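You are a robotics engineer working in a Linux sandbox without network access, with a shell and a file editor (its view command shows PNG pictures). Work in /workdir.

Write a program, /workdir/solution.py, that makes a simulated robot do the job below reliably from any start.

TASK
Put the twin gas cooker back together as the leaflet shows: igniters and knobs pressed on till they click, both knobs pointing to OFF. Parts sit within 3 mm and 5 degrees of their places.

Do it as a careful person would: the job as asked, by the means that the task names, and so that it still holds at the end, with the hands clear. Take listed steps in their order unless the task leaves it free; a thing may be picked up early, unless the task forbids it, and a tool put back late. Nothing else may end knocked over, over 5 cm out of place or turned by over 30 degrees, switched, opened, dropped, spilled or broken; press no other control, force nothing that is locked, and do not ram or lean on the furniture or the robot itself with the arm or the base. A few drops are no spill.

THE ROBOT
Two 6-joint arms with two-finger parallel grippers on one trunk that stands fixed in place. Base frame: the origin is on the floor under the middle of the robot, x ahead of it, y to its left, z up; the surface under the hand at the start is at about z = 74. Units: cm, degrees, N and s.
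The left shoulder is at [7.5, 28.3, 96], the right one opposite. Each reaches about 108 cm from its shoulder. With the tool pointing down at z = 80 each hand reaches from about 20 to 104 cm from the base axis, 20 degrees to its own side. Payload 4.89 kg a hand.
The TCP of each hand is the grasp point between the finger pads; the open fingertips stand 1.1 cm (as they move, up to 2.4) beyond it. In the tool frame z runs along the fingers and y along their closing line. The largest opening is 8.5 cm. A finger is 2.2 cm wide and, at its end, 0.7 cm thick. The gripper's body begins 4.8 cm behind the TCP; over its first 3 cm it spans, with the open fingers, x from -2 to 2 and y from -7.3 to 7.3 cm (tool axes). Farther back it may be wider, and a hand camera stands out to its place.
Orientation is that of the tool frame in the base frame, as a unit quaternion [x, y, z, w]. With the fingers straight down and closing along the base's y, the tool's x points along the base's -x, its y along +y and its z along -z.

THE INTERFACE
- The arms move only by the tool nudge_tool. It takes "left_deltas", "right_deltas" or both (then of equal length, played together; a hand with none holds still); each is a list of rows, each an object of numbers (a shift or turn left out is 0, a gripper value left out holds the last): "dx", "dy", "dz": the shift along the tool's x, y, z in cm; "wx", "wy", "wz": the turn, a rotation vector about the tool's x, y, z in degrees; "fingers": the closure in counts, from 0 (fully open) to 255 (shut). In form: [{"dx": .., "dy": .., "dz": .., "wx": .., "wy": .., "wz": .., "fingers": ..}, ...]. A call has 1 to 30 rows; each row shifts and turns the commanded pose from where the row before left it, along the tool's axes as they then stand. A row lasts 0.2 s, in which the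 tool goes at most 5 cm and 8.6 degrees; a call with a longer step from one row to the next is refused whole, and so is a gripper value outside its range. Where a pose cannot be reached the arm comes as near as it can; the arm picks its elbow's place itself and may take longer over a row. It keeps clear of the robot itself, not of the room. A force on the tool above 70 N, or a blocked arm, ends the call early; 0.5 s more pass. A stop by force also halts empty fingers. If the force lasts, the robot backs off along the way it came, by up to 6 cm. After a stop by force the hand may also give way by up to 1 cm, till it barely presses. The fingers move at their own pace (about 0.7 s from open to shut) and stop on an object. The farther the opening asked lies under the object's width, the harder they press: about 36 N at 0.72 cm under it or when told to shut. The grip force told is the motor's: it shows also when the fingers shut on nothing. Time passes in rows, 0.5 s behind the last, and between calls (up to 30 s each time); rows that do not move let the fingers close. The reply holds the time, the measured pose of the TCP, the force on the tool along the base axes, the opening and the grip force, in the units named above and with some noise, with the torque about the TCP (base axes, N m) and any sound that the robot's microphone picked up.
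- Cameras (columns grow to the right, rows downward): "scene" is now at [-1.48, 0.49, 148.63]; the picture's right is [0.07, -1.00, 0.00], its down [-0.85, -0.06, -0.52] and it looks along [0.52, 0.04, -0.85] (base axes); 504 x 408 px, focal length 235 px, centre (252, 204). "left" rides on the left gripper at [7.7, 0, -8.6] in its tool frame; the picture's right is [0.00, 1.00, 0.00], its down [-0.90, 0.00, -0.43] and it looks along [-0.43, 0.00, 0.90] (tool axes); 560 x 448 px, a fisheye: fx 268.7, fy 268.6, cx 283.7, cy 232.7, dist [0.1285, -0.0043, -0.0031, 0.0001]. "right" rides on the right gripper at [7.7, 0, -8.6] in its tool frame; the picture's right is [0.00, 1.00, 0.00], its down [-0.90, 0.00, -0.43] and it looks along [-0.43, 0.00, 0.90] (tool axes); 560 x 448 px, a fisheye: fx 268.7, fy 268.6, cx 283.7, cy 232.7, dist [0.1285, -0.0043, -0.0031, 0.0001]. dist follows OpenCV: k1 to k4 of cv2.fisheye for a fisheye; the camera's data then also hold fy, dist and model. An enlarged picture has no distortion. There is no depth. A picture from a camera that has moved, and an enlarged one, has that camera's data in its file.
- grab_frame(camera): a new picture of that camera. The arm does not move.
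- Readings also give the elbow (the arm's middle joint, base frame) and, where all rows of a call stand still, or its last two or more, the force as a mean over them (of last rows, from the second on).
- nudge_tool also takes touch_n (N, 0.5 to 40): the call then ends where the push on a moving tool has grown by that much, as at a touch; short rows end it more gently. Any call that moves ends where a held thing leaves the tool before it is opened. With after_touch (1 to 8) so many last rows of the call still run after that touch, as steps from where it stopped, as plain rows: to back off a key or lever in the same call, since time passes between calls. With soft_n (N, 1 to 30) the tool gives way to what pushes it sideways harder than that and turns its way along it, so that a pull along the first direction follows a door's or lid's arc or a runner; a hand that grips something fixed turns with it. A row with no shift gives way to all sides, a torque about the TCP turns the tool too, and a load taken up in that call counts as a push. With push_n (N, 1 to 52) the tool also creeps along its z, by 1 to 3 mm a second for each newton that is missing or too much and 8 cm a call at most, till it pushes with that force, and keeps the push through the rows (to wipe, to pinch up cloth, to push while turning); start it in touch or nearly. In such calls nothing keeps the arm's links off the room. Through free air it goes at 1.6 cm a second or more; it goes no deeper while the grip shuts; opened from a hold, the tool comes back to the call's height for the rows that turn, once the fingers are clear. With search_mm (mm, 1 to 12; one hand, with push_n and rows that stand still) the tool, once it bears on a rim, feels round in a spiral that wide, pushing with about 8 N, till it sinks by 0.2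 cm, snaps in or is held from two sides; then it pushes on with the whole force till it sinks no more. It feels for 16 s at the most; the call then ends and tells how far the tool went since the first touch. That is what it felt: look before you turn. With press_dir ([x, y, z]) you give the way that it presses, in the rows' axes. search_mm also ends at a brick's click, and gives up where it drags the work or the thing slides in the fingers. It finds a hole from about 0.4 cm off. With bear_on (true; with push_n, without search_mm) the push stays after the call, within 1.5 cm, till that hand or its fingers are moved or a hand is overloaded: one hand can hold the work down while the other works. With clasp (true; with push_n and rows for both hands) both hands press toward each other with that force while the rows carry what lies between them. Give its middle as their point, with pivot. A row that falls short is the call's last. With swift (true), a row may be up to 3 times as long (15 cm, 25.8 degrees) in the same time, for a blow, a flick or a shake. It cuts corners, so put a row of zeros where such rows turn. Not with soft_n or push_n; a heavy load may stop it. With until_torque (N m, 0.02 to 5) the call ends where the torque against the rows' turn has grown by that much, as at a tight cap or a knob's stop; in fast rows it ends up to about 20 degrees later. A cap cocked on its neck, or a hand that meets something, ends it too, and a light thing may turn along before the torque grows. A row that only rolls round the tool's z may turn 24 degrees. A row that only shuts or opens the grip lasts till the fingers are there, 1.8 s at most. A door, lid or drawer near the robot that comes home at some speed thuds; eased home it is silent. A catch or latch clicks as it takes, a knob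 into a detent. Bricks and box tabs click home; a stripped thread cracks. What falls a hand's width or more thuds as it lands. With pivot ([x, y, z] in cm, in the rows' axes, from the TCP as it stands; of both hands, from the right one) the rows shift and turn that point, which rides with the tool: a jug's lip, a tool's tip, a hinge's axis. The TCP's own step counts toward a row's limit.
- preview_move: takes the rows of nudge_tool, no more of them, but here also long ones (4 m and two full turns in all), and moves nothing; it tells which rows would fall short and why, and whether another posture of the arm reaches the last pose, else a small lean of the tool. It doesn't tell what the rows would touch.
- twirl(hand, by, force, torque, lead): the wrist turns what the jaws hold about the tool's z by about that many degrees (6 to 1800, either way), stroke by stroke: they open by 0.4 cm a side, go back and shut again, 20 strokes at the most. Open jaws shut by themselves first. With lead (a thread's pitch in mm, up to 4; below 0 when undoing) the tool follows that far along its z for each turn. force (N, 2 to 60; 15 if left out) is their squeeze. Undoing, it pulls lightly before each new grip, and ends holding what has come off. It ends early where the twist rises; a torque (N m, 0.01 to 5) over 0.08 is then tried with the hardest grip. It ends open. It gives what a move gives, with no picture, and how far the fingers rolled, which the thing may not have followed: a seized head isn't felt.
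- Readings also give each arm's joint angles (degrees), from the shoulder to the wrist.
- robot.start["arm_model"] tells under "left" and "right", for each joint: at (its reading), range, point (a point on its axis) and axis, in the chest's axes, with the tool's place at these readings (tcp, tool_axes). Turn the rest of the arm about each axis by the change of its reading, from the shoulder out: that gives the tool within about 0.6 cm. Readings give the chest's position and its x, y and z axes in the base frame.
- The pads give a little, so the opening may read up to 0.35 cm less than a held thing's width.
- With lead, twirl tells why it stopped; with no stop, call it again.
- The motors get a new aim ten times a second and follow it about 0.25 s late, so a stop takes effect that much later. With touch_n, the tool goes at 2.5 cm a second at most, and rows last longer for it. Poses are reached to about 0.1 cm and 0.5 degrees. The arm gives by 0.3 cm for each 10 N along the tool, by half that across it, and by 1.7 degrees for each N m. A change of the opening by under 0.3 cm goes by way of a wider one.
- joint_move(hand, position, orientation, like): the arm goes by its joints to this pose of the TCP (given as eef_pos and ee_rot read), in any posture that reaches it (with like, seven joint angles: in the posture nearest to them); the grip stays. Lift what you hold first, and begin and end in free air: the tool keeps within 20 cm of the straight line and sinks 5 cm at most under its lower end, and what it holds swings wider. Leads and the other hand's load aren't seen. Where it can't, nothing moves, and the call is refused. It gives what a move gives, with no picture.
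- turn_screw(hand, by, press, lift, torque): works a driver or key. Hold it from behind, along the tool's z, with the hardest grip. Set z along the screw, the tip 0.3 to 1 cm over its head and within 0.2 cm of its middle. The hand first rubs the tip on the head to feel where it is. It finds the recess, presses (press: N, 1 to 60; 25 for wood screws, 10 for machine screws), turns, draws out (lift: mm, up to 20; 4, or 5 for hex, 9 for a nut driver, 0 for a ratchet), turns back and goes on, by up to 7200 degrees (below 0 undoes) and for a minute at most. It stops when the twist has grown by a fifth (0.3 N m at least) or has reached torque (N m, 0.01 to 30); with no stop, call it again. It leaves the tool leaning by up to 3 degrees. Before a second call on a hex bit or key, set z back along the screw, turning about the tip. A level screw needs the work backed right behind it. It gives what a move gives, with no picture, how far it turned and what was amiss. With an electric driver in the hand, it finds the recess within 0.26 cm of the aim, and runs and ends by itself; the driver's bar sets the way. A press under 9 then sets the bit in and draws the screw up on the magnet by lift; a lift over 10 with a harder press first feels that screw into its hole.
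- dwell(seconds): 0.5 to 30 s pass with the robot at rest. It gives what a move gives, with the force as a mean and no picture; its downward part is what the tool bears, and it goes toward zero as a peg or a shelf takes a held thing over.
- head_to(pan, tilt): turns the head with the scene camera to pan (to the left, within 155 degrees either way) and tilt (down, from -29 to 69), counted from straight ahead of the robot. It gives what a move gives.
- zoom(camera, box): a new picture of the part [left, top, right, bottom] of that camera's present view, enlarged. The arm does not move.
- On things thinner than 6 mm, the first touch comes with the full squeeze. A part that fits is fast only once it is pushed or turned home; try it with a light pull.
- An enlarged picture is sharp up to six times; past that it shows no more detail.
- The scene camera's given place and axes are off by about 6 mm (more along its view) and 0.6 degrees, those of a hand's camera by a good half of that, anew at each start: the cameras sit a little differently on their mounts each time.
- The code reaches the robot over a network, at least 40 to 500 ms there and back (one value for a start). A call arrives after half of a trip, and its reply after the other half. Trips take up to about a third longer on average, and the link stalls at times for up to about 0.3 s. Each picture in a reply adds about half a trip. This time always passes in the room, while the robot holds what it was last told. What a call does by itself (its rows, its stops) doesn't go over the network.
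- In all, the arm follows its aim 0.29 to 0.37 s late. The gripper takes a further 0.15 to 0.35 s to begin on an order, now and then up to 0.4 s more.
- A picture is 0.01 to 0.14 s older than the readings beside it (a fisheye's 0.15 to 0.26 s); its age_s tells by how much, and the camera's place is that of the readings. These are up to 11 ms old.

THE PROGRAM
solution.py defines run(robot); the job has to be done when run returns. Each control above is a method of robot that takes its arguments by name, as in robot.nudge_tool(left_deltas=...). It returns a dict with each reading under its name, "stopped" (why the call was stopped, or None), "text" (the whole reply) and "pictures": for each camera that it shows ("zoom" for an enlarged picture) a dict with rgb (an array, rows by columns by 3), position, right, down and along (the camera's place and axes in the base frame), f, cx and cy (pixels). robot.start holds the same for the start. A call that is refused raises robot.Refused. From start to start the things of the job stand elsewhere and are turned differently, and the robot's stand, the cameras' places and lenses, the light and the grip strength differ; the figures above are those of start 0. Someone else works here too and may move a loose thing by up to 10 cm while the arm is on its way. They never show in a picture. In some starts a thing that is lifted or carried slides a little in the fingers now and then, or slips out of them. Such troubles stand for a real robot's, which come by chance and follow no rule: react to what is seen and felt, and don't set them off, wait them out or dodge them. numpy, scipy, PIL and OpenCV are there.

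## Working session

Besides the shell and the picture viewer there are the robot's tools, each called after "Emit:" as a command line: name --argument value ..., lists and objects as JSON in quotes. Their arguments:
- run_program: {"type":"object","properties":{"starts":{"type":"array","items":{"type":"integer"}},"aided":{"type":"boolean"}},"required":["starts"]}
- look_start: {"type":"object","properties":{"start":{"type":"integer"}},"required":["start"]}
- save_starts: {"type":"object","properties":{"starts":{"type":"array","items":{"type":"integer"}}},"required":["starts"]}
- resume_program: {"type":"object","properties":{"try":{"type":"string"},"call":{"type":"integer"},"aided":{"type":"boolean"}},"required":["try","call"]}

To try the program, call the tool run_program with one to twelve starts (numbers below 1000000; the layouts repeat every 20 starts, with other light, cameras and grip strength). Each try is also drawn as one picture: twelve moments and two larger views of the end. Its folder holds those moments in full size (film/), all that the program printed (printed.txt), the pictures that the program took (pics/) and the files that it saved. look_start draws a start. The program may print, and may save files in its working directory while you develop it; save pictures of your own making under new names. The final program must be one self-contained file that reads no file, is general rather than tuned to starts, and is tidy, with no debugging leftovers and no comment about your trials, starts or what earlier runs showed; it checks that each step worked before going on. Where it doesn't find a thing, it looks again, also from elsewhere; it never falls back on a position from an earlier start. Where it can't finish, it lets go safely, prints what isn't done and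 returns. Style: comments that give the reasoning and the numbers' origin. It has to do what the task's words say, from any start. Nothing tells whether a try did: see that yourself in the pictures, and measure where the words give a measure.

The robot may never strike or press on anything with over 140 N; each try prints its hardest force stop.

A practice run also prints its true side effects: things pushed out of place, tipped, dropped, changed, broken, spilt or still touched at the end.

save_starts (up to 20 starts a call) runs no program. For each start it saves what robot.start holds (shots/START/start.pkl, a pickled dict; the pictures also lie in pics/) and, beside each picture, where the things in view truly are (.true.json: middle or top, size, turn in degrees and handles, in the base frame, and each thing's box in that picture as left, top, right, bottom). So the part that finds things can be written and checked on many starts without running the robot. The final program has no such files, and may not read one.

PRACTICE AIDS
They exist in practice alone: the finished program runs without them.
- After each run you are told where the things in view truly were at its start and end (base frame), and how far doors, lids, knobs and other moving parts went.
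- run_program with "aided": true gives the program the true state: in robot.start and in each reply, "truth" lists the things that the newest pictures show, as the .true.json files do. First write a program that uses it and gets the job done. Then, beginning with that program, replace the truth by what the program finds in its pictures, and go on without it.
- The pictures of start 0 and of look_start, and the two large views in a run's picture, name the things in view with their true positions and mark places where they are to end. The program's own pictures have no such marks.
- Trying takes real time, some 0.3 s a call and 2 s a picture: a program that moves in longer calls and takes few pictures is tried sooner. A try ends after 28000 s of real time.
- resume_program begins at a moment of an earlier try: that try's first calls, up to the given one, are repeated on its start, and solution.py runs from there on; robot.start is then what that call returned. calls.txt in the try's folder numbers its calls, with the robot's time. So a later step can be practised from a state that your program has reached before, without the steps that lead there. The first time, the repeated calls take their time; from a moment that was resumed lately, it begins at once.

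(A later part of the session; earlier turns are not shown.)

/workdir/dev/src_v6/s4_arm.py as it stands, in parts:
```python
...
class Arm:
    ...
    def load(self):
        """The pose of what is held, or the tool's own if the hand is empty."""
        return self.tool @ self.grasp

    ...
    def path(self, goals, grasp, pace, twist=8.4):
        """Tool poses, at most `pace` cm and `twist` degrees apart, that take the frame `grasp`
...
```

Emit:
run_program --starts '[5003]' --aided false

```text
start 5003: the program ran to its end; ended at 824 s after 398 calls; force stops 0; side effects: none; picture: runs/034_start5003/film.png
truly, at the start (base frame, cm): cooker body middle [60.0, 7.6, 77.2], turned -89.0 degrees; burner base middle [41.6, 18.2, 75.2], turned -22.0 degrees; flame ring middle [40.5, 29.1, 74.8], turned 173.0 degrees; burner cap middle [64.8, 32.8, 74.6], turned -43.0 degrees; wind guard middle [48.0, 43.0, 76.6], turned -89.0 degrees; crepe pan middle [69.1, 49.2, 75.2], turned -157.0 degrees; burner base middle [39.9, -4.0, 75.2], turned 91.0 degrees; flame ring middle [61.7, -22.5, 74.8], turned -135.0 degrees; burner cap middle [52.2, -19.4, 74.6], turned -161.0 degrees; wind guard middle [77.7, -38.4, 76.6], turned -27.0 degrees; crepe pan middle [50.2, -40.3, 75.2], turned 93.0 degrees; spark igniter middle [50.3, 31.2, 75.5], turned -141.0 degrees; gas knob middle [41.9, 10.8, 75.3], turned -52.0 degrees; spark igniter middle [45.8, 32.5, 75.5], turned 89.0 degrees; gas knob middle [43.1, -21.0, 75.3], turned -168.0 degrees; leaflet middle [87.1, 4.0, 87.3], turned -87.0 degrees
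truly, at the end (base frame, cm): cooker body middle [60.0, 7.6, 77.2], turned -89.0 degrees; wind guard middle [61.8, 16.7, 81.6], turned -120.0 degrees; crepe pan middle [61.8, 16.6, 84.7], turned 177.0 degrees; wind guard middle [62.1, -1.3, 81.6], turned 5.0 degrees; crepe pan middle [62.1, -1.2, 84.7], turned 155.0 degrees; gas knob middle [50.5, 16.5, 80.5], turned -89.0 degrees; gas knob middle [50.9, -1.5, 80.5], turned -89.0 degrees
Looking again: the burner base is not where it was seen.
Looking again: the burner base slipped out of the fingers.
The cooker is together.
```

Emit:
run_program --starts '[5012,5013,5014,5015,5016,5017,5018,5019,6021,6023,6027,6029]' --aided false

```text
start 5012: the program ran to its end; ended at 860 s after 372 calls; force stops 0; side effects: none; picture: runs/035_start5012/film.png
truly, at the start (base frame, cm): cooker body middle [52.6, 11.6, 77.2], turned -93.0 degrees; burner base middle [45.1, 38.5, 75.2], turned -83.0 degrees; flame ring middle [32.5, 39.3, 74.8], turned 169.0 degrees; burner cap middle [57.4, 36.4, 74.6], turned -71.0 degrees; wind guard middle [40.9, 55.1, 76.6], turned 91.0 degrees; crepe pan middle [65.0, 51.0, 75.2], turned -178.0 degrees; burner base middle [42.1, -11.4, 75.2], turned 175.0 degrees; flame ring middle [62.4, -15.2, 74.8], turned -53.0 degrees; burner cap middle [45.7, -24.0, 74.6], turned -104.0 degrees; wind guard middle [59.8, -30.7, 76.6], turned -169.0 degrees; crepe pan middle [40.9, -39.2, 75.2], turned 101.0 degrees; spark igniter middle [29.6, 4.1, 75.5], turned 59.0 degrees; gas knob middle [38.0, -18.9, 75.3], turned 16.0 degrees; spark igniter middle [33.5, -6.5, 75.5], turned 76.0 degrees; gas knob middle [35.2, 28.7, 75.3], turned -180.0 degrees; leaflet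 middle [77.9, 10.0, 87.3], turned -90.0 degrees
truly, at the end (base frame, cm): cooker body middle [52.6, 11.6, 77.2], turned -93.0 degrees; wind guard middle [55.0, 20.3, 81.6], turned 43.0 degrees; crepe pan middle [55.1, 20.3, 84.7], turned 163.0 degrees; wind guard middle [54.0, 2.5, 81.6], turned -142.0 degrees; crepe pan middle [54.2, 2.6, 84.7], turned 170.0 degrees; gas knob middle [42.8, 3.1, 80.5], turned -93.0 degrees; gas knob middle [43.8, 21.1, 80.5], turned -93.0 degrees; bottle plate middle [42.5, -84.0, 75.7], turned -94.0 degrees
Looking again: the crepe pan slipped out of the fingers.
The cooker is together.

start 5013: the program ran to its end; ended at 703 s after 337 calls; force stops 0; side effects: none; picture: runs/035_start5013/film.png
truly, at the start (base frame, cm): cooker body middle [52.5, 4.4, 77.2], turned -90.0 degrees; burner base middle [41.3, 28.4, 75.2], turned 161.0 degrees; flame ring middle [32.9, 33.4, 74.8], turned -158.0 degrees; burner cap middle [50.6, 29.2, 74.6], turned -146.0 degrees; wind guard middle [40.1, 49.2, 76.6], turned -29.0 degrees; crepe pan middle [64.8, 46.2, 75.2], turned -120.0 degrees; burner base middle [31.9, -11.9, 75.2], turned 87.0 degrees; flame ring middle [63.7, -27.0, 74.8], turned -170.0 degrees; burner cap middle [41.5, -21.1, 74.6], turned -179.0 degrees; wind guard middle [59.6, -44.6, 76.6], turned -1.0 degrees; crepe pan middle [37.5, -36.4, 75.2], turned 79.0 degrees; spark igniter middle [34.1, 19.7, 75.5], turned -125.0 degrees; gas knob middle [31.0, 9.1, 75.3], turned -160.0 degrees; spark igniter middle [50.5, -20.0, 75.5], turned -67.0 degrees; gas knob middle [29.2, -1.8, 75.3], turned 115.0 degrees; leaflet middle [77.9, 5.0, 87.3], turned -90.0 degrees
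truly, at the end (base frame, cm): cooker body middle [52.5, 4.4, 77.2], turned -90.0 degrees; wind guard middle [54.5, 13.4, 81.6], turned -91.0 degrees; crepe pan middle [54.4, 13.4, 84.7], turned -154.0 degrees; wind guard middle [54.4, -4.6, 81.6], turned 28.0 degrees; crepe pan middle [54.4, -4.5, 84.7], turned 126.0 degrees; gas knob middle [43.3, 13.5, 80.5], turned -90.0 degrees; gas knob middle [43.2, -4.5, 80.5], turned -90.0 degrees
The cooker is together.

start 5014: the program ran to its end; ended at 1265 s after 568 calls; force stops 0; side effects: none; picture: runs/035_start5014/film.png
truly, at the start (base frame, cm): cooker body middle [47.7, 4.7, 77.2], turned -90.0 degrees; burner base middle [22.4, 9.4, 75.2], turned 9.0 degrees; flame ring middle [27.5, 27.7, 74.8], turned 68.0 degrees; burner cap middle [42.5, 31.0, 74.6], turned 41.0 degrees; wind guard middle [29.1, 47.9, 76.6], turned 155.0 degrees; crepe pan middle [53.0, 46.7, 75.2], turned -4.0 degrees; burner base middle [55.2, -25.8, 75.2], turned 143.0 degrees; flame ring middle [34.9, -23.4, 74.8], turned 145.0 degrees; burner cap middle [45.7, -26.6, 74.6], turned -158.0 degrees; wind guard middle [54.8, -43.6, 76.6], turned -49.0 degrees; crepe pan middle [28.8, -40.2, 75.2], turned -108.0 degrees; spark igniter middle [25.6, -0.3, 75.5], turned 161.0 degrees; gas knob middle [25.6, 19.5, 75.3], turned -94.0 degrees; spark igniter middle [33.8, -16.6, 75.5], turned -18.0 degrees; gas knob middle [30.3, 7.9, 75.3], turned -78.0 degrees; leaflet middle [72.8, 6.2, 87.3], turned -89.0 degrees
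truly, at the end (base frame, cm): cooker body middle [47.7, 4.7, 77.2], turned -90.0 degrees; wind guard middle [49.8, 13.7, 81.6], turned 51.0 degrees; crepe pan middle [49.8, 13.7, 84.7], turned -64.0 degrees; wind guard middle [49.7, -4.3, 81.6], turned 11.0 degrees; crepe pan middle [49.8, -4.3, 84.7], turned -13.0 degrees; gas knob middle [38.4, 13.7, 80.5], turned -90.0 degrees; gas knob middle [38.4, -4.3, 80.5], turned -90.0 degrees
Looking again: no hand can take the spark igniter.
The cooker is together.

start 5015: the program ran to its end; ended at 690 s after 351 calls; force stops 0; side effects: none; picture: runs/035_start5015/film.png
truly, at the start (base frame, cm): cooker body middle [51.1, 4.7, 77.2], turned -90.0 degrees; burner base middle [49.4, 29.2, 75.2], turned 81.0 degrees; flame ring middle [31.3, 13.2, 74.8], turned 14.0 degrees; burner cap middle [59.2, 29.7, 74.6], turned 3.0 degrees; wind guard middle [37.1, 48.5, 76.6], turned 139.0 degrees; crepe pan middle [68.7, 47.4, 75.2], turned -35.0 degrees; burner base middle [50.3, -20.9, 75.2], turned -22.0 degrees; flame ring middle [60.4, -21.6, 74.8], turned 166.0 degrees; burner cap middle [37.4, -21.7, 74.6], turned 53.0 degrees; wind guard middle [68.2, -40.3, 76.6], turned -152.0 degrees; crepe pan middle [40.9, -36.8, 75.2], turned -99.0 degrees; spark igniter middle [29.6, -13.2, 75.5], turned -140.0 degrees; gas knob middle [35.7, 30.7, 75.3], turned -34.0 degrees; spark igniter middle [29.4, -20.6, 75.5], turned 153.0 degrees; gas knob middle [31.4, -1.1, 75.3], turned -155.0 degrees; leaflet middle [77.9, 5.0, 87.3], turned -90.0 degrees
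truly, at the end (base frame, cm): cooker body middle [51.1, 4.7, 77.2], turned -90.0 degrees; wind guard middle [53.1, 13.7, 81.6], turned 63.0 degrees; crepe pan middle [53.1, 13.6, 84.7], turned -48.0 degrees; wind guard middle [53.2, -4.3, 81.6], turned -124.0 degrees; crepe pan middle [53.2, -4.2, 84.7], turned -37.0 degrees; gas knob middle [41.9, 13.7, 80.5], turned -90.0 degrees; gas knob middle [41.8, -4.3, 80.5], turned -91.0 degrees
The cooker is together.

start 5016: the program ran to its end; ended at 733 s after 345 calls; force stops 0; side effects: none; picture: runs/035_start5016/film.png
truly, at the start (base frame, cm): cooker body middle [52.5, 0.0, 77.2], turned -90.0 degrees; burner base middle [42.4, 32.6, 75.2], turned -106.0 degrees; flame ring middle [52.3, 27.8, 74.8], turned -69.0 degrees; burner cap middle [67.9, 27.5, 74.6], turned 67.0 degrees; wind guard middle [41.0, 47.0, 76.6], turned -16.0 degrees; crepe pan middle [62.3, 44.9, 75.2], turned 48.0 degrees; burner base middle [34.0, -10.8, 75.2], turned -102.0 degrees; flame ring middle [58.6, -23.9, 74.8], turned 21.0 degrees; burner cap middle [35.3, -25.3, 74.6], turned -107.0 degrees; wind guard middle [63.2, -39.4, 76.6], turned -29.0 degrees; crepe pan middle [33.8, -45.7, 75.2], turned -124.0 degrees; spark igniter middle [47.4, -24.9, 75.5], turned 108.0 degrees; gas knob middle [31.7, 7.7, 75.3], turned 22.0 degrees; spark igniter middle [34.3, 14.8, 75.5], turned -50.0 degrees; gas knob middle [34.1, -1.0, 75.3], turned 103.0 degrees; leaflet middle [76.8, -0.9, 87.3], turned -90.0 degrees
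truly, at the end (base frame, cm): cooker body middle [52.5, 0.0, 77.2], turned -90.0 degrees; wind guard middle [54.6, 9.0, 81.6], turned -75.0 degrees; crepe pan middle [54.5, 9.0, 84.7], turned 3.0 degrees; wind guard middle [54.6, -9.0, 81.6], turned 3.0 degrees; crepe pan middle [54.5, -9.0, 84.7], turned -94.0 degrees; gas knob middle [43.2, 9.0, 80.5], turned -90.0 degrees; gas knob middle [43.2, -9.0, 80.5], turned -90.0 degrees
The cooker is together.

start 5017: the program ran to its end; ended at 974 s after 437 calls; force stops 0; side effects: none; picture: runs/035_start5017/film.png
truly, at the start (base frame, cm): cooker body middle [57.5, 5.0, 77.2], turned -90.0 degrees; burner base middle [45.6, 37.2, 75.2], turned -15.0 degrees; flame ring middle [67.3, 28.1, 74.8], turned -131.0 degrees; burner cap middle [39.0, 21.9, 74.6], turned 89.0 degrees; wind guard middle [41.3, 49.3, 76.6], turned -179.0 degrees; crepe pan middle [64.4, 45.2, 75.2], turned 95.0 degrees; burner base middle [61.1, -20.7, 75.2], turned -75.0 degrees; flame ring middle [73.6, -20.9, 74.8], turned -94.0 degrees; burner cap middle [44.7, -22.8, 74.6], turned -179.0 degrees; wind guard middle [61.1, -35.8, 76.6], turned -79.0 degrees; crepe pan middle [42.2, -39.4, 75.2], turned 175.0 degrees; spark igniter middle [37.6, -10.3, 75.5], turned -19.0 degrees; gas knob middle [40.1, 15.1, 75.3], turned -180.0 degrees; spark igniter middle [39.0, 1.9, 75.5], turned 40.0 degrees; gas knob middle [52.4, -19.5, 75.3], turned -180.0 degrees; leaflet middle [82.9, 5.0, 87.3], turned -90.0 degrees
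truly, at the end (base frame, cm): cooker body middle [57.5, 5.0, 77.2], turned -90.0 degrees; wind guard middle [59.5, 14.0, 81.6], turned 139.0 degrees; crepe pan middle [59.4, 13.9, 84.7], turned 64.0 degrees; wind guard middle [59.5, -4.0, 81.6], turned -48.0 degrees; crepe pan middle [59.4, -4.0, 84.7], turned -124.0 degrees; gas knob middle [48.2, 14.0, 80.5], turned -90.0 degrees; gas knob middle [48.2, -4.0, 80.5], turned -90.0 degrees
Looking again: the flame ring slipped out of the fingers.
Looking again: the burner cap slipped out of the fingers.
Looking again: the burner cap slipped out of the fingers.
The cooker is together.

start 5018: the program ran to its end; ended at 808 s after 374 calls; force stops 0; side effects: none; picture: runs/035_start5018/film.png
truly, at the start (base frame, cm): cooker body middle [67.4, -0.6, 77.2], turned -87.0 degrees; burner base middle [57.3, 23.6, 75.2], turned -116.0 degrees; flame ring middle [78.3, 25.5, 74.8], turned 16.0 degrees; burner cap middle [69.1, 23.3, 74.6], turned 63.0 degrees; wind guard middle [55.8, 47.3, 76.6], turned 68.0 degrees; crepe pan middle [81.4, 41.9, 75.2], turned 85.0 degrees; burner base middle [47.3, -9.2, 75.2], turned -143.0 degrees; flame ring middle [73.3, -26.9, 74.8], turned 136.0 degrees; burner cap middle [47.1, -22.4, 74.6], turned -60.0 degrees; wind guard middle [73.2, -43.9, 76.6], turned -101.0 degrees; crepe pan middle [50.7, -40.4, 75.2], turned -86.0 degrees; spark igniter middle [50.8, 10.4, 75.5], turned 30.0 degrees; gas knob middle [53.1, 34.6, 75.3], turned 91.0 degrees; spark igniter middle [49.0, -1.6, 75.5], turned -51.0 degrees; gas knob middle [49.6, 26.1, 75.3], turned -82.0 degrees
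truly, at the end (base frame, cm): cooker body middle [67.4, -0.6, 77.2], turned -87.0 degrees; burner base middle [69.0, 8.5, 80.2], turned -98.0 degrees; wind guard middle [69.0, 8.5, 81.6], turned 24.0 degrees; crepe pan middle [69.1, 8.4, 84.7], turned 43.0 degrees; wind guard middle [69.9, -9.5, 81.6], turned -83.0 degrees; crepe pan middle [69.9, -9.5, 84.7], turned -23.0 degrees; gas knob middle [57.7, 7.9, 80.5], turned -87.0 degrees; gas knob middle [58.6, -10.1, 80.5], turned -88.0 degrees
Looking again: the wind guard is not where it was seen.
The cooker is together.

start 5019: the program ran to its end; ended at 670 s after 343 calls; force stops 0; side effects: none; picture: runs/035_start5019/film.png
truly, at the start (base frame, cm): cooker body middle [57.5, 0.0, 77.2], turned -90.0 degrees; burner base middle [37.6, 11.1, 75.2], turned 3.0 degrees; flame ring middle [44.9, 31.4, 74.8], turned -47.0 degrees; burner cap middle [61.6, 23.3, 74.6], turned -90.0 degrees; wind guard middle [44.6, 47.1, 76.6], turned 71.0 degrees; crepe pan middle [67.1, 42.6, 75.2], turned -75.0 degrees; burner base middle [34.9, -8.0, 75.2], turned -83.0 degrees; flame ring middle [64.1, -30.2, 74.8], turned 54.0 degrees; burner cap middle [38.0, -17.0, 74.6], turned 149.0 degrees; wind guard middle [70.4, -47.6, 76.6], turned -131.0 degrees; crepe pan middle [38.8, -41.7, 75.2], turned 51.0 degrees; spark igniter middle [38.3, 29.9, 75.5], turned 104.0 degrees; gas knob middle [35.7, 21.5, 75.3], turned 122.0 degrees; spark igniter middle [41.6, 2.1, 75.5], turned 13.0 degrees; gas knob middle [49.5, -24.0, 75.3], turned 173.0 degrees; leaflet middle [82.1, -3.5, 87.3], turned -89.0 degrees
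truly, at the end (base frame, cm): cooker body middle [57.5, 0.0, 77.2], turned -90.0 degrees; wind guard middle [59.5, 9.0, 81.6], turned 25.0 degrees; crepe pan middle [59.5, 9.0, 84.7], turned -105.0 degrees; wind guard middle [59.5, -9.0, 81.6], turned -86.0 degrees; crepe pan middle [59.5, -9.0, 84.7], turned 109.0 degrees; gas knob middle [48.2, 9.0, 80.5], turned -90.0 degrees; gas knob middle [48.2, -9.0, 80.5], turned -90.0 degrees
The cooker is together.

start 6021: the program ran to its end; ended at 883 s after 386 calls; force stops 1, the hardest at 70 N; side effects: none; picture: runs/035_start6021/film.png
truly, at the start (base frame, cm): cooker body middle [50.7, 11.4, 77.2], turned -93.0 degrees; burner base middle [36.2, 37.2, 75.2], turned 73.0 degrees; flame ring middle [48.6, 38.3, 74.8], turned -153.0 degrees; burner cap middle [63.2, 38.8, 74.6], turned 123.0 degrees; wind guard middle [38.4, 56.4, 76.6], turned -47.0 degrees; crepe pan middle [58.4, 52.9, 75.2], turned -84.0 degrees; burner base middle [63.9, -17.7, 75.2], turned -116.0 degrees; flame ring middle [54.6, -18.3, 74.8], turned 100.0 degrees; burner cap middle [45.4, -12.8, 74.6], turned 43.0 degrees; wind guard middle [66.0, -31.4, 76.6], turned -8.0 degrees; crepe pan middle [38.7, -36.8, 75.2], turned 5.0 degrees; spark igniter middle [38.3, -19.2, 75.5], turned 58.0 degrees; gas knob middle [31.8, -6.0, 75.3], turned -1.0 degrees; spark igniter middle [30.9, 23.4, 75.5], turned 27.0 degrees; gas knob middle [32.6, 3.8, 75.3], turned 10.0 degrees; leaflet middle [77.9, 10.0, 87.3], turned -90.0 degrees
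truly, at the end (base frame, cm): cooker body middle [50.7, 11.4, 77.2], turned -93.0 degrees; wind guard middle [53.1, 20.3, 81.6], turned -108.0 degrees; crepe pan middle [53.2, 20.2, 84.7], turned -119.0 degrees; wind guard middle [52.3, 2.3, 81.6], turned 38.0 degrees; crepe pan middle [52.2, 2.2, 84.7], turned 76.0 degrees; gas knob middle [41.0, 2.9, 80.5], turned -93.0 degrees; gas knob middle [41.9, 20.8, 80.5], turned -93.0 degrees; bottle plate middle [42.5, -84.0, 75.7], turned -94.0 degrees
Looking again: the burner base is not where it was seen.
The cooker is together.

start 6023: the program ran to its end; ended at 812 s after 368 calls; force stops 0; side effects: none; picture: runs/035_start6023/film.png
truly, at the start (base frame, cm): cooker body middle [60.0, 7.6, 77.2], turned -89.0 degrees; burner base middle [41.6, 18.2, 75.2], turned -22.0 degrees; flame ring middle [40.5, 29.1, 74.8], turned 173.0 degrees; burner cap middle [64.8, 32.8, 74.6], turned -43.0 degrees; wind guard middle [48.0, 43.0, 76.6], turned -89.0 degrees; crepe pan middle [69.1, 49.2, 75.2], turned -157.0 degrees; burner base middle [39.9, -4.0, 75.2], turned 91.0 degrees; flame ring middle [61.7, -22.5, 74.8], turned -135.0 degrees; burner cap middle [52.2, -19.4, 74.6], turned -161.0 degrees; wind guard middle [77.7, -38.4, 76.6], turned -27.0 degrees; crepe pan middle [50.2, -40.3, 75.2], turned 93.0 degrees; spark igniter middle [50.3, 31.2, 75.5], turned -141.0 degrees; gas knob middle [41.9, 10.8, 75.3], turned -52.0 degrees; spark igniter middle [45.8, 32.5, 75.5], turned 89.0 degrees; gas knob middle [43.1, -21.0, 75.3], turned -168.0 degrees; leaflet middle [87.1, 4.0, 87.3], turned -87.0 degrees
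truly, at the end (base frame, cm): cooker body middle [60.0, 7.6, 77.2], turned -89.0 degrees; wind guard middle [61.9, 16.7, 81.6], turned -119.0 degrees; crepe pan middle [61.8, 16.7, 84.7], turned 174.0 degrees; wind guard middle [62.2, -1.3, 81.6], turned 3.0 degrees; crepe pan middle [62.1, -1.1, 84.7], turned 137.0 degrees; gas knob middle [50.5, 16.5, 80.5], turned -89.0 degrees; gas knob middle [50.9, -1.5, 80.5], turned -90.0 degrees
Looking again: the wind guard is not where it was seen.
The cooker is together.

start 6027: the program ran to its end; ended at 806 s after 446 calls; force stops 0; side effects: none; picture: runs/035_start6027/film.png
truly, at the start (base frame, cm): cooker body middle [47.2, 9.9, 77.2], turned -90.0 degrees; burner base middle [43.8, 33.1, 75.2], turned 4.0 degrees; flame ring middle [27.6, 34.3, 74.8], turned -24.0 degrees; burner cap middle [52.8, 33.6, 74.6], turned 103.0 degrees; wind guard middle [35.5, 50.9, 76.6], turned -68.0 degrees; crepe pan middle [56.7, 52.1, 75.2], turned 12.0 degrees; burner base middle [56.0, -14.5, 75.2], turned -63.0 degrees; flame ring middle [26.3, -16.5, 74.8], turned 157.0 degrees; burner cap middle [37.3, -17.8, 74.6], turned -74.0 degrees; wind guard middle [57.6, -29.9, 76.6], turned 25.0 degrees; crepe pan middle [36.5, -34.2, 75.2], turned 174.0 degrees; spark igniter middle [44.7, 39.5, 75.5], turned -24.0 degrees; gas knob middle [30.0, 10.5, 75.3], turned -96.0 degrees; spark igniter middle [30.4, 19.8, 75.5], turned 135.0 degrees; gas knob middle [27.6, -9.6, 75.3], turned -5.0 degrees; leaflet middle [72.0, 12.7, 87.3], turned -90.0 degrees
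truly, at the end (base frame, cm): cooker body middle [47.2, 9.9, 77.2], turned -90.0 degrees; wind guard middle [49.1, 18.9, 81.6], turned -145.0 degrees; crepe pan middle [49.1, 18.8, 84.7], turned -3.0 degrees; wind guard middle [49.2, 0.8, 81.6], turned 70.0 degrees; crepe pan middle [49.2, 0.9, 84.7], turned -123.0 degrees; gas knob middle [37.8, 18.8, 80.5], turned -89.0 degrees; gas knob middle [37.9, 0.8, 80.5], turned -89.0 degrees; water pan middle [52.0, -84.5, 78.2], turned -87.0 degrees; bottle plate middle [37.5, -84.0, 75.7], turned -94.0 degrees
Looking again: the crepe pan is not where it was seen.
The cooker is together.

start 6029: the program ran to its end; ended at 713 s after 347 calls; force stops 0; side effects: none; picture: runs/035_start6029/film.png
truly, at the start (base frame, cm): cooker body middle [51.7, 0.4, 77.2], turned -90.0 degrees; burner base middle [39.4, 26.2, 75.2], turned -115.0 degrees; flame ring middle [53.5, 22.6, 74.8], turned 96.0 degrees; burner cap middle [54.6, 31.3, 74.6], turned -154.0 degrees; wind guard middle [42.2, 47.6, 76.6], turned -118.0 degrees; crepe pan middle [64.4, 47.1, 75.2], turned 109.0 degrees; burner base middle [33.8, -7.5, 75.2], turned -70.0 degrees; flame ring middle [51.0, -23.0, 74.8], turned 127.0 degrees; burner cap middle [37.2, -28.9, 74.6], turned 100.0 degrees; wind guard middle [73.7, -37.1, 76.6], turned -30.0 degrees; crepe pan middle [37.6, -45.3, 75.2], turned 42.0 degrees; spark igniter middle [34.8, 4.4, 75.5], turned 70.0 degrees; gas knob middle [31.9, 15.9, 75.3], turned -46.0 degrees; spark igniter middle [33.1, -20.6, 75.5], turned 177.0 degrees; gas knob middle [30.0, -28.8, 75.3], turned 41.0 degrees; leaflet middle [78.0, 0.2, 87.3], turned -89.0 degrees
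truly, at the end (base frame, cm): cooker body middle [51.7, 0.4, 77.2], turned -90.0 degrees; wind guard middle [53.7, 9.4, 81.6], turned -178.0 degrees; crepe pan middle [53.7, 9.4, 84.7], turned 64.0 degrees; wind guard middle [53.8, -8.7, 81.6], turned 3.0 degrees; crepe pan middle [53.9, -8.7, 84.7], turned 106.0 degrees; gas knob middle [42.5, 9.5, 80.5], turned -90.0 degrees; gas knob middle [42.4, -8.5, 80.5], turned -90.0 degrees
The cooker is together.
```

```bash
pkill -f memmon.sh; awk '{if(min==""||$3<min)min=$3; if($5>mx)mx=$5; o=$7} END{print "min avail",min,"max rss",mx,"oom",o}' /tmp/mem.log; cd /workdir/runs/035_start6021; ls film pics | head -40; grep -v "nudge_tool$\|zoom$\|grab_frame$\|preview_move$" calls.txt | head; awk 'NR>1{d=$2-p; if(d>12) print $0, "gap", d} {p=$2}' calls.txt
```

```text
min avail to max rss command oom No
film:
00_0s.png
01_27s.png
02_65s.png
03_86s.png
04_152s.png
05_189s.png
06_266s.png
07_362s.png
08_503s.png
09_624s.png
10_818s.png
11_883s.png

pics:
000_left.json
000_left.png
000_right.json
000_right.png
000_scene.json
000_scene.png
008_left.json
008_left.png
012_left.json
012_left.png
015_left.json
015_left.png
019_left.json
019_left.png
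024_left.json
024_left.png
027_left.json
027_left.png
031_left.json
031_left.png
037_right.json
037_right.png
041_right.json
041_right.png
044_right.json
61 143.9 s nudge_tool gap 26.5
135 323.2 s nudge_tool gap 35.3
146 362.4 s preview_move gap 14.5
386 882.8 s nudge_tool gap 12.1
```

View /workdir/runs/035_start6021/film.png

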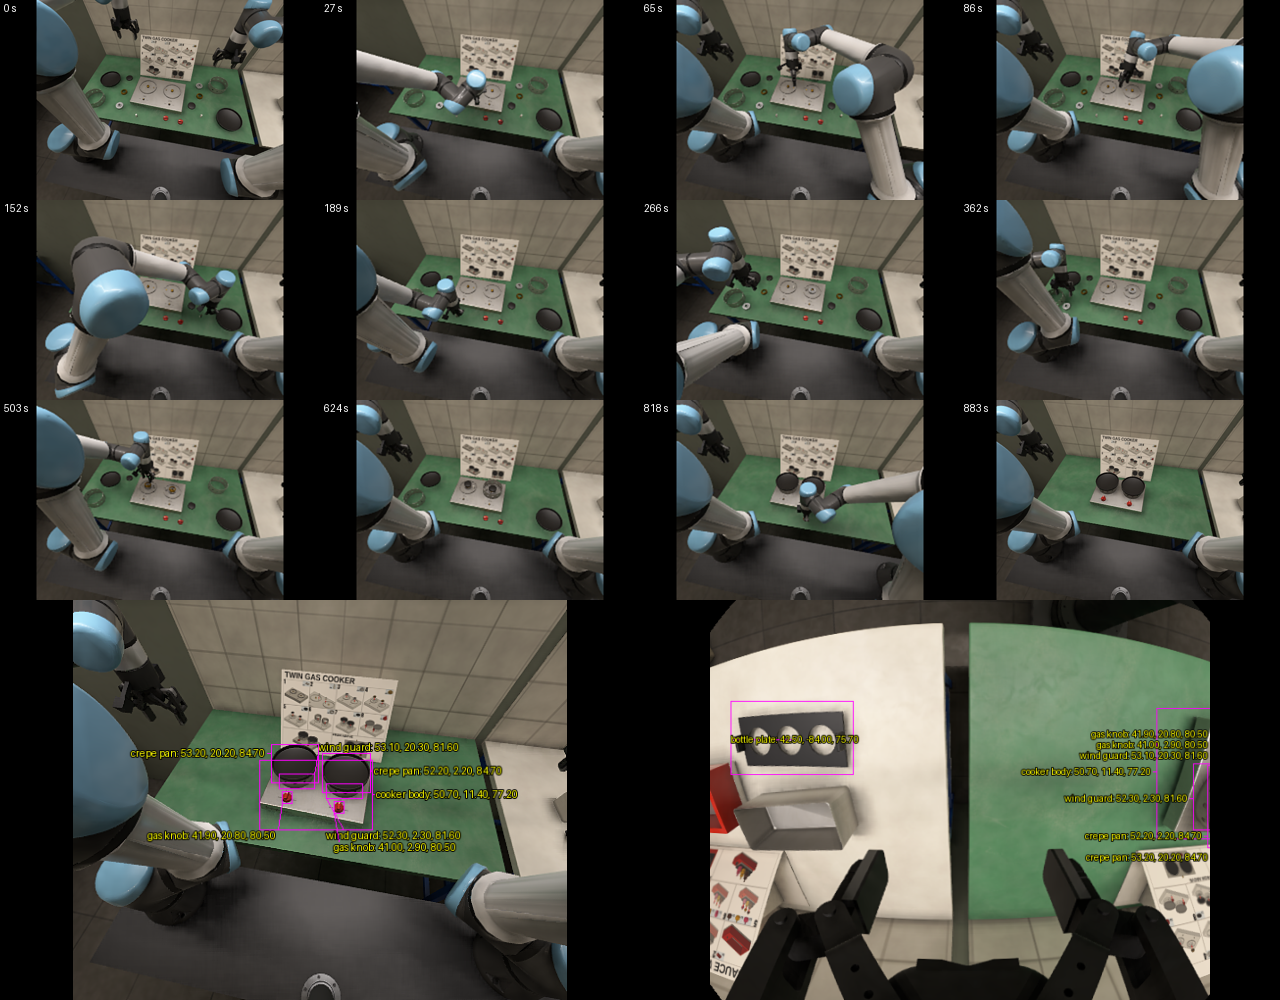

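View /workdir/runs/035_start5014/film.png

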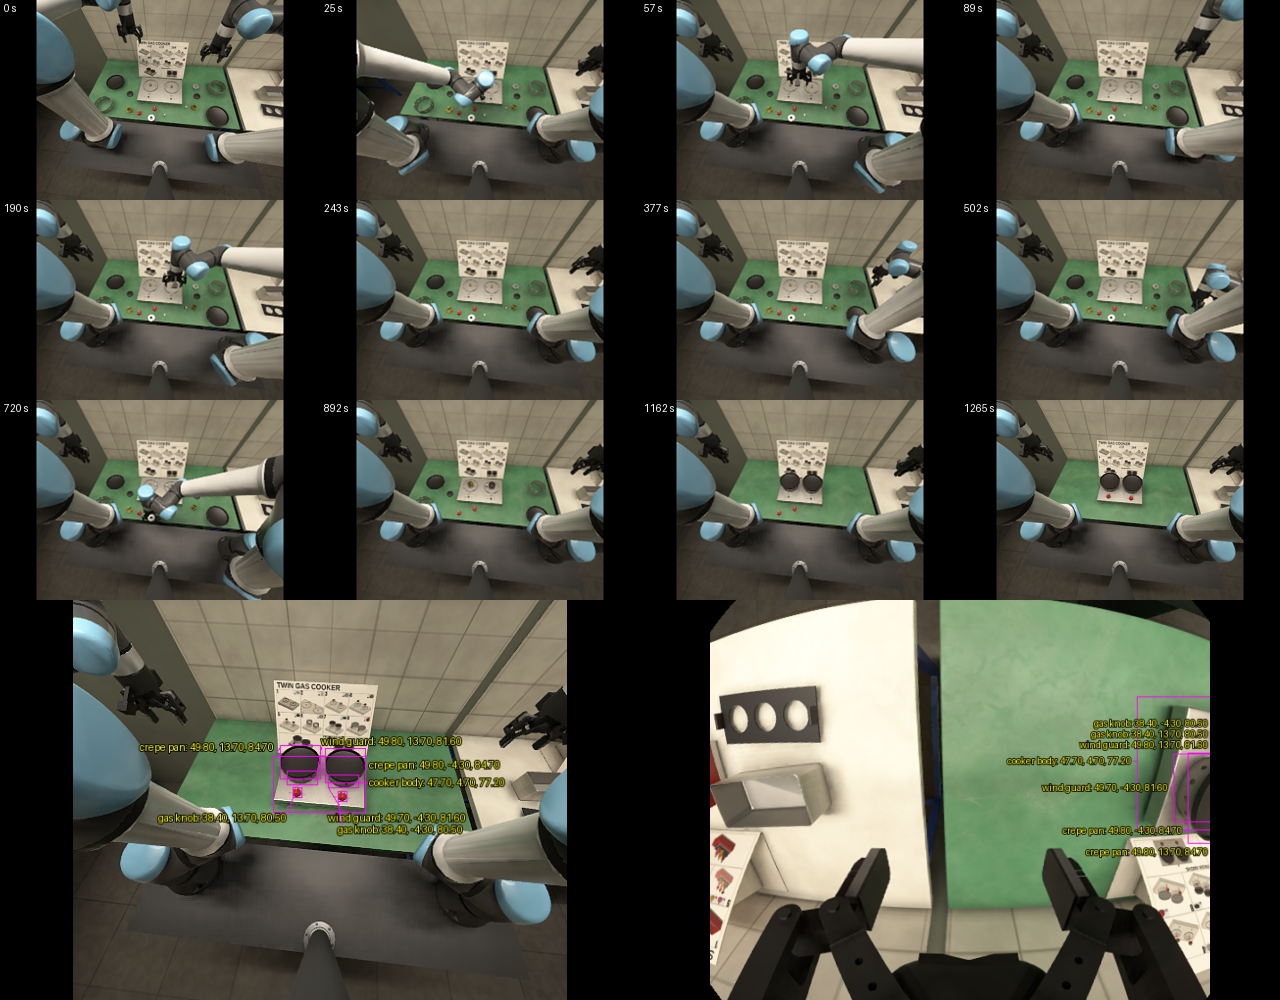

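```bash
head -3 /tmp/mem.log; cd /workdir/runs/035_start6021; sed -n 108,165p calls.txt | awk '{printf "%s:%s:%s  ", $1,$2,substr($4,1,4)}'; echo; python3 - <<'EOF'
import json,glob,os
for f in sorted(glob.glob('pics/*.json')):
    n=int(os.path.basename(f)[:3])
    if 120<=n<=200:
        d=json.load(open(f)); print(os.path.basename(f), d['position'], d['along'])
EOF
head -5 calls.txt; ls
```

```text
nohup: failed to run command 'setsid': No such file or directory
108:238.4:zoom  109:239.0:grab  110:240.8:nudg  111:243.8:nudg  112:245.7:nudg  113:247.3:nudg  114:249.2:nudg  115:251.0:nudg  116:251.3:zoom  117:257.2:nudg  118:257.5:prev  119:261.7:nudg  120:262.0:zoom  121:265.9:nudg  122:266.2:prev  123:269.7:nudg  124:270.0:grab  125:270.5:prev  126:274.3:nudg  127:274.6:grab  128:278.5:nudg  129:278.8:prev  130:283.0:nudg  131:283.3:grab  132:283.8:prev  133:287.6:nudg  134:287.9:grab  135:323.2:nudg  136:323.5:prev  137:330.1:nudg  138:330.4:zoom  139:330.9:prev  140:337.9:nudg  141:341.6:nudg  142:341.9:zoom  143:342.4:prev  144:347.6:nudg  145:347.9:zoom  146:362.4:prev  147:369.9:nudg  148:370.2:zoom  149:372.2:nudg  150:375.0:nudg  151:376.5:nudg  152:378.4:nudg  153:385.3:nudg  154:386.8:nudg  155:390.0:nudg  156:391.6:nudg  157:393.1:nudg  158:394.9:nudg  159:395.2:zoom  160:396.0:prev  161:399.1:nudg  162:399.4:zoom  163:401.5:nudg  164:404.3:nudg  165:406.4:nudg  
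124_zoom.json [45.89, 18.18, 96.78] [0.4074, -0.1376, -0.9028]
129_zoom.json [60.18, -24.48, 90.33] [0.2175, 0.3717, -0.9025]
136_zoom.json [46.57, -2.69, 94.61] [0.3175, 0.2871, -0.9037]
137_right.json [46.56, -2.69, 94.61] [0.3175, 0.2871, -0.9037]
145_zoom.json [46.55, -2.72, 95.2] [0.3235, 0.2839, -0.9027]
149_zoom.json [28.92, 39.07, 90.52] [0.4193, -0.1053, -0.9017]
154_left.json [47.49, 47.1, 119.64] [0.2712, 0.0024, -0.9626]
157_left.json [35.69, 21.2, 103.39] [0.4284, -0.0225, -0.9033]
162_right.json [43.95, -24.43, 119.75] [0.2668, 0.0004, -0.9637]
165_right.json [34.92, 3.23, 103.34] [0.424, -0.0262, -0.9052]
170_zoom.json [40.9, 40.14, 93.82] [-0.3294, 0.2751, -0.9033]
175_zoom.json [42.19, 55.79, 96.19] [-0.3284, -0.4074, -0.8521]
178_zoom.json [35.73, 45.76, 95.74] [-0.0796, 0.0008, -0.9969]
182_zoom.json [34.15, 31.43, 85.53] [0.0022, 0.7715, -0.6362]
194_zoom.json [59.98, 42.09, 85.77] [0.7447, 0.2028, -0.6359]
197_zoom.json [66.52, 43.87, 90.46] [0.4114, 0.1102, -0.9048]
1 1.9 s nudge_tool
2 4.0 s nudge_tool
3 10.7 s nudge_tool
4 11.0 s preview_move
5 16.2 s nudge_tool
calls.txt
film
film.png
pics
printed.txt
solution.py
```

```bash
cd /workdir/runs/035_start5014; python3 - <<'EOF'
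import json,glob,os,numpy as np
for f in sorted(glob.glob('pics/*.json')):
    n=int(os.path.basename(f)[:3])
    if 55<=n<=360:
        d=json.load(open(f)); p,a=np.array(d['position']),np.array(d['along'])
        print(os.path.basename(f)[:-5], p.round(0), 'at', (p+a*(75-p[2])/a[2])[:2].round(0))
EOF
```

```text
056_right [48. -7. 97.] at [43.  8.]
060_right [ 43. -31. 120.] at [ 55. -31.]
065_left [ 43.  41. 120.] at [55. 41.]
069_left [ 32.  13. 103.] at [46. 14.]
074_right [ 43. -31. 120.] at [ 55. -31.]
077_right [ 32.  -4. 103.] at [45. -4.]
082_left [ 43.  41. 120.] at [55. 41.]
085_left [ 32.  14. 103.] at [46. 14.]
090_right [ 43. -31. 120.] at [ 55. -31.]
093_right [ 32.  -4. 103.] at [46. -4.]
104_zoom [22. 33. 91.] at [16. 26.]
107_zoom [18. 26. 93.] at [16. 26.]
111_zoom [22. 18. 91.] at [16. 25.]
121_zoom [25. 51. 98.] at [16. 41.]
129_zoom [36. 33. 91.] at [16. 41.]
141_left [ 22.  27. 111.] at [32. 27.]
145_left [ 52.  49. 111.] at [62. 49.]
148_left [ 18.   5. 111.] at [28.  5.]
153_right [ 22. -17. 111.] at [ 31. -17.]
156_right [ 51. -39. 111.] at [ 61. -39.]
159_right [ 18.   5. 111.] at [28.  5.]
164_right [ 70. -42. 101.] at [ 88. -56.]
167_right [ 63. -55.  98.] at [ 90. -55.]
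170_right [ 70. -67. 102.] at [ 88. -53.]
175_zoom [ 50. -42.  96.] at [ 54. -51.]
178_zoom [ 45. -49.  96.] at [ 55. -49.]
182_zoom [ 50. -57.  96.] at [ 54. -48.]
185_zoom [ 33. -29.  93.] at [ 37. -38.]
188_zoom [ 28. -37.  93.] at [ 37. -37.]
192_zoom [ 33. -44.  94.] at [ 36. -36.]
196_zoom [ 31. -26.  94.] at [ 34. -34.]
199_zoom [ 26. -34.  94.] at [ 35. -34.]
202_zoom [ 31. -41.  94.] at [ 34. -33.]
207_zoom [ 34. -40.  93.] at [ 27. -48.]
210_zoom [ 29. -48.  95.] at [ 27. -47.]
213_zoom [ 34. -55.  93.] at [ 27. -47.]
218_zoom [ 31. -39.  93.] at [ 24. -48.]
221_zoom [ 26. -47.  95.] at [ 25. -47.]
224_zoom [ 31. -54.  93.] at [ 24. -46.]
229_zoom [ 27. -42.  94.] at [ 20. -52.]
232_zoom [ 21. -52.  94.] at [ 20. -52.]
235_zoom [ 26. -59.  91.] at [ 20. -52.]
240_zoom [31. -9. 92.] at [ 34. -17.]
243_zoom [ 26. -16.  92.] at [ 34. -16.]
246_zoom [ 31. -24.  92.] at [ 34. -16.]
251_zoom [36. -9. 92.] at [ 34. -17.]
257_zoom [43.  4. 95.] at [51. -1.]
258_left [43.  4. 95.] at [51. -1.]
267_zoom [43.  4. 96.] at [52. -1.]
270_zoom [20.  5. 91.] at [26. -0.]
276_zoom [43. 11. 95.] at [52.  9.]
277_left [43. 11. 95.] at [52.  9.]
285_zoom [42. 11. 96.] at [52.  9.]
290_zoom [ 48. -26.  91.] at [ 55. -26.]
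296_zoom [ 44. -10.  94.] at [51. -3.]
297_right [ 44. -10.  94.] at [51. -3.]
304_zoom [ 44. -10.  95.] at [51. -3.]
309_zoom [17.  4. 91.] at [22.  9.]
315_zoom [44.  8. 95.] at [51. 15.]
316_right [44.  8. 95.] at [51. 15.]
324_zoom [44.  8. 96.] at [51. 15.]
327_zoom [ 28. -25.  90.] at [ 34. -23.]
334_zoom [43. -8. 95.] at [51. -3.]
335_right [43. -8. 95.] at [51. -3.]
342_zoom [43. -8. 96.] at [52. -3.]
```

Emit:
resume_program --try "035_start6021" --call 150

```text
start 6021: the program ran to its end; ended at 375 s after 0 calls; force stops 0; side effects: none; picture: runs/036_start6021/film.png
truly, at the start (base frame, cm): cooker body middle [50.7, 11.4, 77.2], turned -93.0 degrees; burner base middle [36.2, 37.2, 75.2], turned 73.0 degrees; flame ring middle [48.6, 38.3, 74.8], turned -153.0 degrees; burner cap middle [63.2, 38.8, 74.6], turned 123.0 degrees; wind guard middle [38.4, 56.4, 76.6], turned -47.0 degrees; crepe pan middle [58.4, 52.9, 75.2], turned -84.0 degrees; burner base middle [63.9, -17.7, 75.2], turned -116.0 degrees; flame ring middle [54.6, -18.3, 74.8], turned 100.0 degrees; burner cap middle [45.4, -12.8, 74.6], turned 43.0 degrees; wind guard middle [66.0, -31.4, 76.6], turned -8.0 degrees; crepe pan middle [38.7, -36.8, 75.2], turned 5.0 degrees; spark igniter middle [38.3, -19.2, 75.5], turned 58.0 degrees; gas knob middle [31.8, -6.0, 75.3], turned -1.0 degrees; spark igniter middle [30.9, 23.4, 75.5], turned 27.0 degrees; gas knob middle [32.6, 3.8, 75.3], turned 10.0 degrees; leaflet middle [77.9, 10.0, 87.3], turned -90.0 degrees
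truly, at the end (base frame, cm): cooker body middle [50.7, 11.4, 77.2], turned -93.0 degrees; burner base middle [34.0, 46.0, 75.2], turned 55.0 degrees; flame ring middle [48.6, 38.3, 74.8], turned -153.0 degrees; burner cap middle [63.2, 38.8, 74.6], turned 123.0 degrees; wind guard middle [38.4, 56.4, 76.6], turned -47.0 degrees; crepe pan middle [58.4, 52.9, 75.2], turned -84.0 degrees; burner base middle [52.2, 2.3, 80.2], turned -135.0 degrees; flame ring middle [54.6, -18.3, 74.8], turned 100.0 degrees; burner cap middle [45.4, -12.8, 74.6], turned 43.0 degrees; wind guard middle [66.0, -31.4, 76.6], turned -8.0 degrees; crepe pan middle [38.7, -36.8, 75.2], turned 5.0 degrees; spark igniter middle [52.5, 6.6, 80.6], turned 86.0 degrees; gas knob middle [31.8, -6.0, 75.3], turned -1.0 degrees; spark igniter middle [53.0, 16.0, 80.6], turned 24.0 degrees; gas knob middle [32.6, 3.8, 75.3], turned 10.0 degrees; bottle plate middle [42.5, -84.0, 75.7], turned -94.0 degrees
time_s: 375.0
left_eef_pos: [33.84, 44.44, 76.18]
left_ee_rot: [0.692, -0.688, -0.154, -0.152]
left_contact_force: [-0.1, 0.3, 0.9]
left_mean force: [0.24, 0.05, -0.22]
left_torque: [-0.03, 0.0, -0.01]
left_width: 6.81
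left_gripper_force: 0.0
left_joint angles: [-12.0, 18.4, 0.0, 158.2, 181.9, 114.5, 77.2]
left_elbow: [19.28, 44.12, 136.12]
right_eef_pos: [45.1, -52.09, 105.9]
right_ee_rot: [-0.002, 1.0, 0.001, 0.001]
right_contact_force: [0.3, 1.2, -0.2]
right_mean force: [-0.29, -0.11, 0.02]
right_torque: [-0.03, 0.03, -0.02]
right_width: 8.52
right_gripper_force: 0.0
right_joint angles: [-33.9, -14.3, 0.0, 114.7, 100.4, 89.9, -34.1]
right_elbow: [-2.14, -35.51, 137.28]
left joints allow a turn about the tool's z of: [250.0, -90.0]
chest position: [0.02, -0.01, 96.0]
chest axes: [[1.0, 0.0, 0.0], [0.0, 1.0, 0.0], [0.0, 0.0, 1.0]]
head pan, tilt: [10.4, 57.1]
```

Emit:
resume_program --try "035_start6021" --call 153

```text
start 6021: the program ran to its end; ended at 385 s after 0 calls; force stops 1, the hardest at 70 N; side effects: gg cup0 is still touched; picture: runs/037_start6021/film.png
truly, at the start (base frame, cm): cooker body middle [50.7, 11.4, 77.2], turned -93.0 degrees; burner base middle [36.2, 37.2, 75.2], turned 73.0 degrees; flame ring middle [48.6, 38.3, 74.8], turned -153.0 degrees; burner cap middle [63.2, 38.8, 74.6], turned 123.0 degrees; wind guard middle [38.4, 56.4, 76.6], turned -47.0 degrees; crepe pan middle [58.4, 52.9, 75.2], turned -84.0 degrees; burner base middle [63.9, -17.7, 75.2], turned -116.0 degrees; flame ring middle [54.6, -18.3, 74.8], turned 100.0 degrees; burner cap middle [45.4, -12.8, 74.6], turned 43.0 degrees; wind guard middle [66.0, -31.4, 76.6], turned -8.0 degrees; crepe pan middle [38.7, -36.8, 75.2], turned 5.0 degrees; spark igniter middle [38.3, -19.2, 75.5], turned 58.0 degrees; gas knob middle [31.8, -6.0, 75.3], turned -1.0 degrees; spark igniter middle [30.9, 23.4, 75.5], turned 27.0 degrees; gas knob middle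 [32.6, 3.8, 75.3], turned 10.0 degrees; leaflet middle [77.9, 10.0, 87.3], turned -90.0 degrees
truly, at the end (base frame, cm): cooker body middle [50.7, 11.4, 77.2], turned -93.0 degrees; burner base middle [74.1, 45.9, 78.8], turned -20.0 degrees; flame ring middle [48.6, 38.3, 74.8], turned -153.0 degrees; burner cap middle [63.2, 38.8, 74.6], turned 123.0 degrees; wind guard middle [38.4, 56.4, 76.6], turned -47.0 degrees; crepe pan middle [58.4, 52.9, 75.2], turned -84.0 degrees; burner base middle [52.2, 2.3, 80.2], turned -135.0 degrees; flame ring middle [54.6, -18.3, 74.8], turned 100.0 degrees; burner cap middle [45.4, -12.8, 74.6], turned 43.0 degrees; wind guard middle [66.0, -31.4, 76.6], turned -8.0 degrees; crepe pan middle [38.7, -36.8, 75.2], turned 5.0 degrees; spark igniter middle [52.5, 6.6, 80.6], turned 86.0 degrees; gas knob middle [31.8, -6.0, 75.3], turned -1.0 degrees; spark igniter middle [53.0, 16.0, 80.6], turned 24.0 degrees; gas knob middle [32.6, 3.8, 75.3], turned 10.0 degrees; leaflet middle [77.9, 10.0, 87.3], turned -90.0 degrees
time_s: 385.3
left_eef_pos: [72.61, 45.46, 79.91]
left_ee_rot: [-0.13, 0.967, 0.031, 0.215]
left_contact_force: [-0.1, 0.3, 0.0]
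left_mean force: [0.34, 0.06, -1.27]
left_torque: [-0.03, 0.01, -0.01]
left_width: 4.93
left_gripper_force: 31.4
left_joint angles: [-14.3, 35.7, 0.0, 111.5, 172.3, 90.7, 0.9]
left_elbow: [30.18, 47.42, 130.32]
right_eef_pos: [45.1, -52.08, 105.9]
right_ee_rot: [-0.002, 1.0, 0.001, 0.001]
right_contact_force: [0.3, 1.2, -0.2]
right_mean force: [-0.3, -0.11, 0.02]
right_torque: [-0.03, 0.03, -0.02]
right_width: 8.52
right_gripper_force: 0.0
right_joint angles: [-33.9, -14.3, 0.0, 114.7, 100.4, 89.9, -34.1]
right_elbow: [-2.14, -35.51, 137.28]
left joints allow a turn about the tool's z of: [170.0, -170.0]
chest position: [0.02, -0.01, 96.0]
chest axes: [[1.0, 0.0, 0.0], [0.0, 1.0, 0.0], [0.0, 0.0, 1.0]]
head pan, tilt: [10.4, 57.1]
stops so far: 1, the hardest at 70 N
```

```bash
cd /workdir/runs/035_start6021; sed -n 150,386p calls.txt | awk '{d=$2-p; p=$2; printf "%s:%.1f%s ", $1,d,substr($4,1,1)}'
```

```text
150:375.0n 151:1.5n 152:1.9n 153:6.9n 154:1.5n 155:3.2n 156:1.6n 157:1.5n 158:1.8n 159:0.3z 160:0.8p 161:3.1n 162:0.3z 163:2.1n 164:2.8n 165:2.1n 166:2.0n 167:6.4n 168:0.3z 169:0.5g 170:1.9n 171:2.8n 172:1.9n 173:1.6n 174:2.0n 175:1.7n 176:1.6n 177:0.3z 178:4.9n 179:0.3p 180:5.4n 181:0.3z 182:2.1n 183:2.5n 184:2.2n 185:2.0n 186:4.0n 187:0.3z 188:0.5g 189:1.9n 190:2.1n 191:2.0n 192:1.5n 193:2.0n 194:1.7n 195:1.6n 196:0.3z 197:5.9n 198:0.3p 199:3.6n 200:0.3z 201:2.0n 202:2.6n 203:2.4n 204:1.9n 205:3.7n 206:0.3z 207:0.6g 208:1.8n 209:2.2n 210:1.9n 211:1.6n 212:2.0n 213:1.7n 214:1.6n 215:0.3z 216:4.7n 217:0.4p 218:4.9n 219:0.3z 220:2.2n 221:2.4n 222:1.5n 223:2.4n 224:2.0n 225:3.7n 226:0.3z 227:0.5g 228:1.9n 229:2.2n 230:2.0n 231:1.5n 232:2.0n 233:1.8n 234:0.3z 235:5.7n 236:0.3p 237:4.8n 238:0.3z 239:2.1n 240:2.3n 241:2.4n 242:2.0n 243:4.9n 244:0.3z 245:0.6g 246:1.8n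 247:2.2n 248:1.9n 249:1.6n 250:1.9n 251:1.8n 252:0.3z 253:4.6n 254:0.2p 255:5.2n 256:0.3g 257:2.0n 258:2.9n 259:1.8n 260:0.3g 261:2.3n 262:7.6n 263:0.4g 264:1.0g 265:2.0n 266:2.3n 267:2.0n 268:1.5n 269:2.0n 270:1.7n 271:0.4g 272:6.0n 273:1.6n 274:0.3p 275:4.8n 276:0.3g 277:1.9n 278:3.0n 279:1.7n 280:0.3g 281:2.4n 282:6.9n 283:0.3g 284:1.1g 285:1.8n 286:2.2n 287:2.0n 288:1.5n 289:2.0n 290:1.8n 291:0.3g 292:4.3n 293:0.3p 294:3.8n 295:0.3g 296:2.0n 297:2.3n 298:1.6n 299:0.3g 300:5.4n 301:0.3g 302:9.9n 303:2.5n 304:0.3g 305:0.9g 306:8.1n 307:2.6n 308:2.0n 309:1.5n 310:1.8n 311:1.7n 312:0.3g 313:6.0n 314:0.3p 315:4.0n 316:0.3g 317:2.0n 318:2.3n 319:1.8n 320:0.3g 321:5.5n 322:0.3g 323:9.6n 324:2.0n 325:0.3g 326:1.0g 327:8.2n 328:2.7n 329:2.0n 330:1.5n 331:2.0n 332:1.8n 333:0.3g 334:4.1n 335:0.4p 336:5.3n 337:0.3z 338:2.5n 339:2.3n 340:1.6n 341:1.9n 342:5.1n 343:0.3z 344:0.6g 345:1.8n 346:1.8n 347:1.9n 348:1.6n 349:1.9n 350:1.8n 351:1.5n 352:0.3z 353:1.3p 354:5.8n 355:0.3z 356:2.6n 357:2.3n 358:1.8n 359:1.9n 360:5.7n 361:0.3z 362:0.6g 363:1.9n 364:1.9n 365:1.9n 366:1.6n 367:1.9n 368:1.8n 369:1.5n 370:0.4z 371:7.1n 372:0.4p 373:3.5n 374:0.3g 375:0.5p 376:3.8n 377:0.3g 378:4.0n 379:1.5n 380:0.3p 381:4.6n 382:0.4g 383:0.5p 384:3.7n 385:0.3g 386:12.1n 
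```

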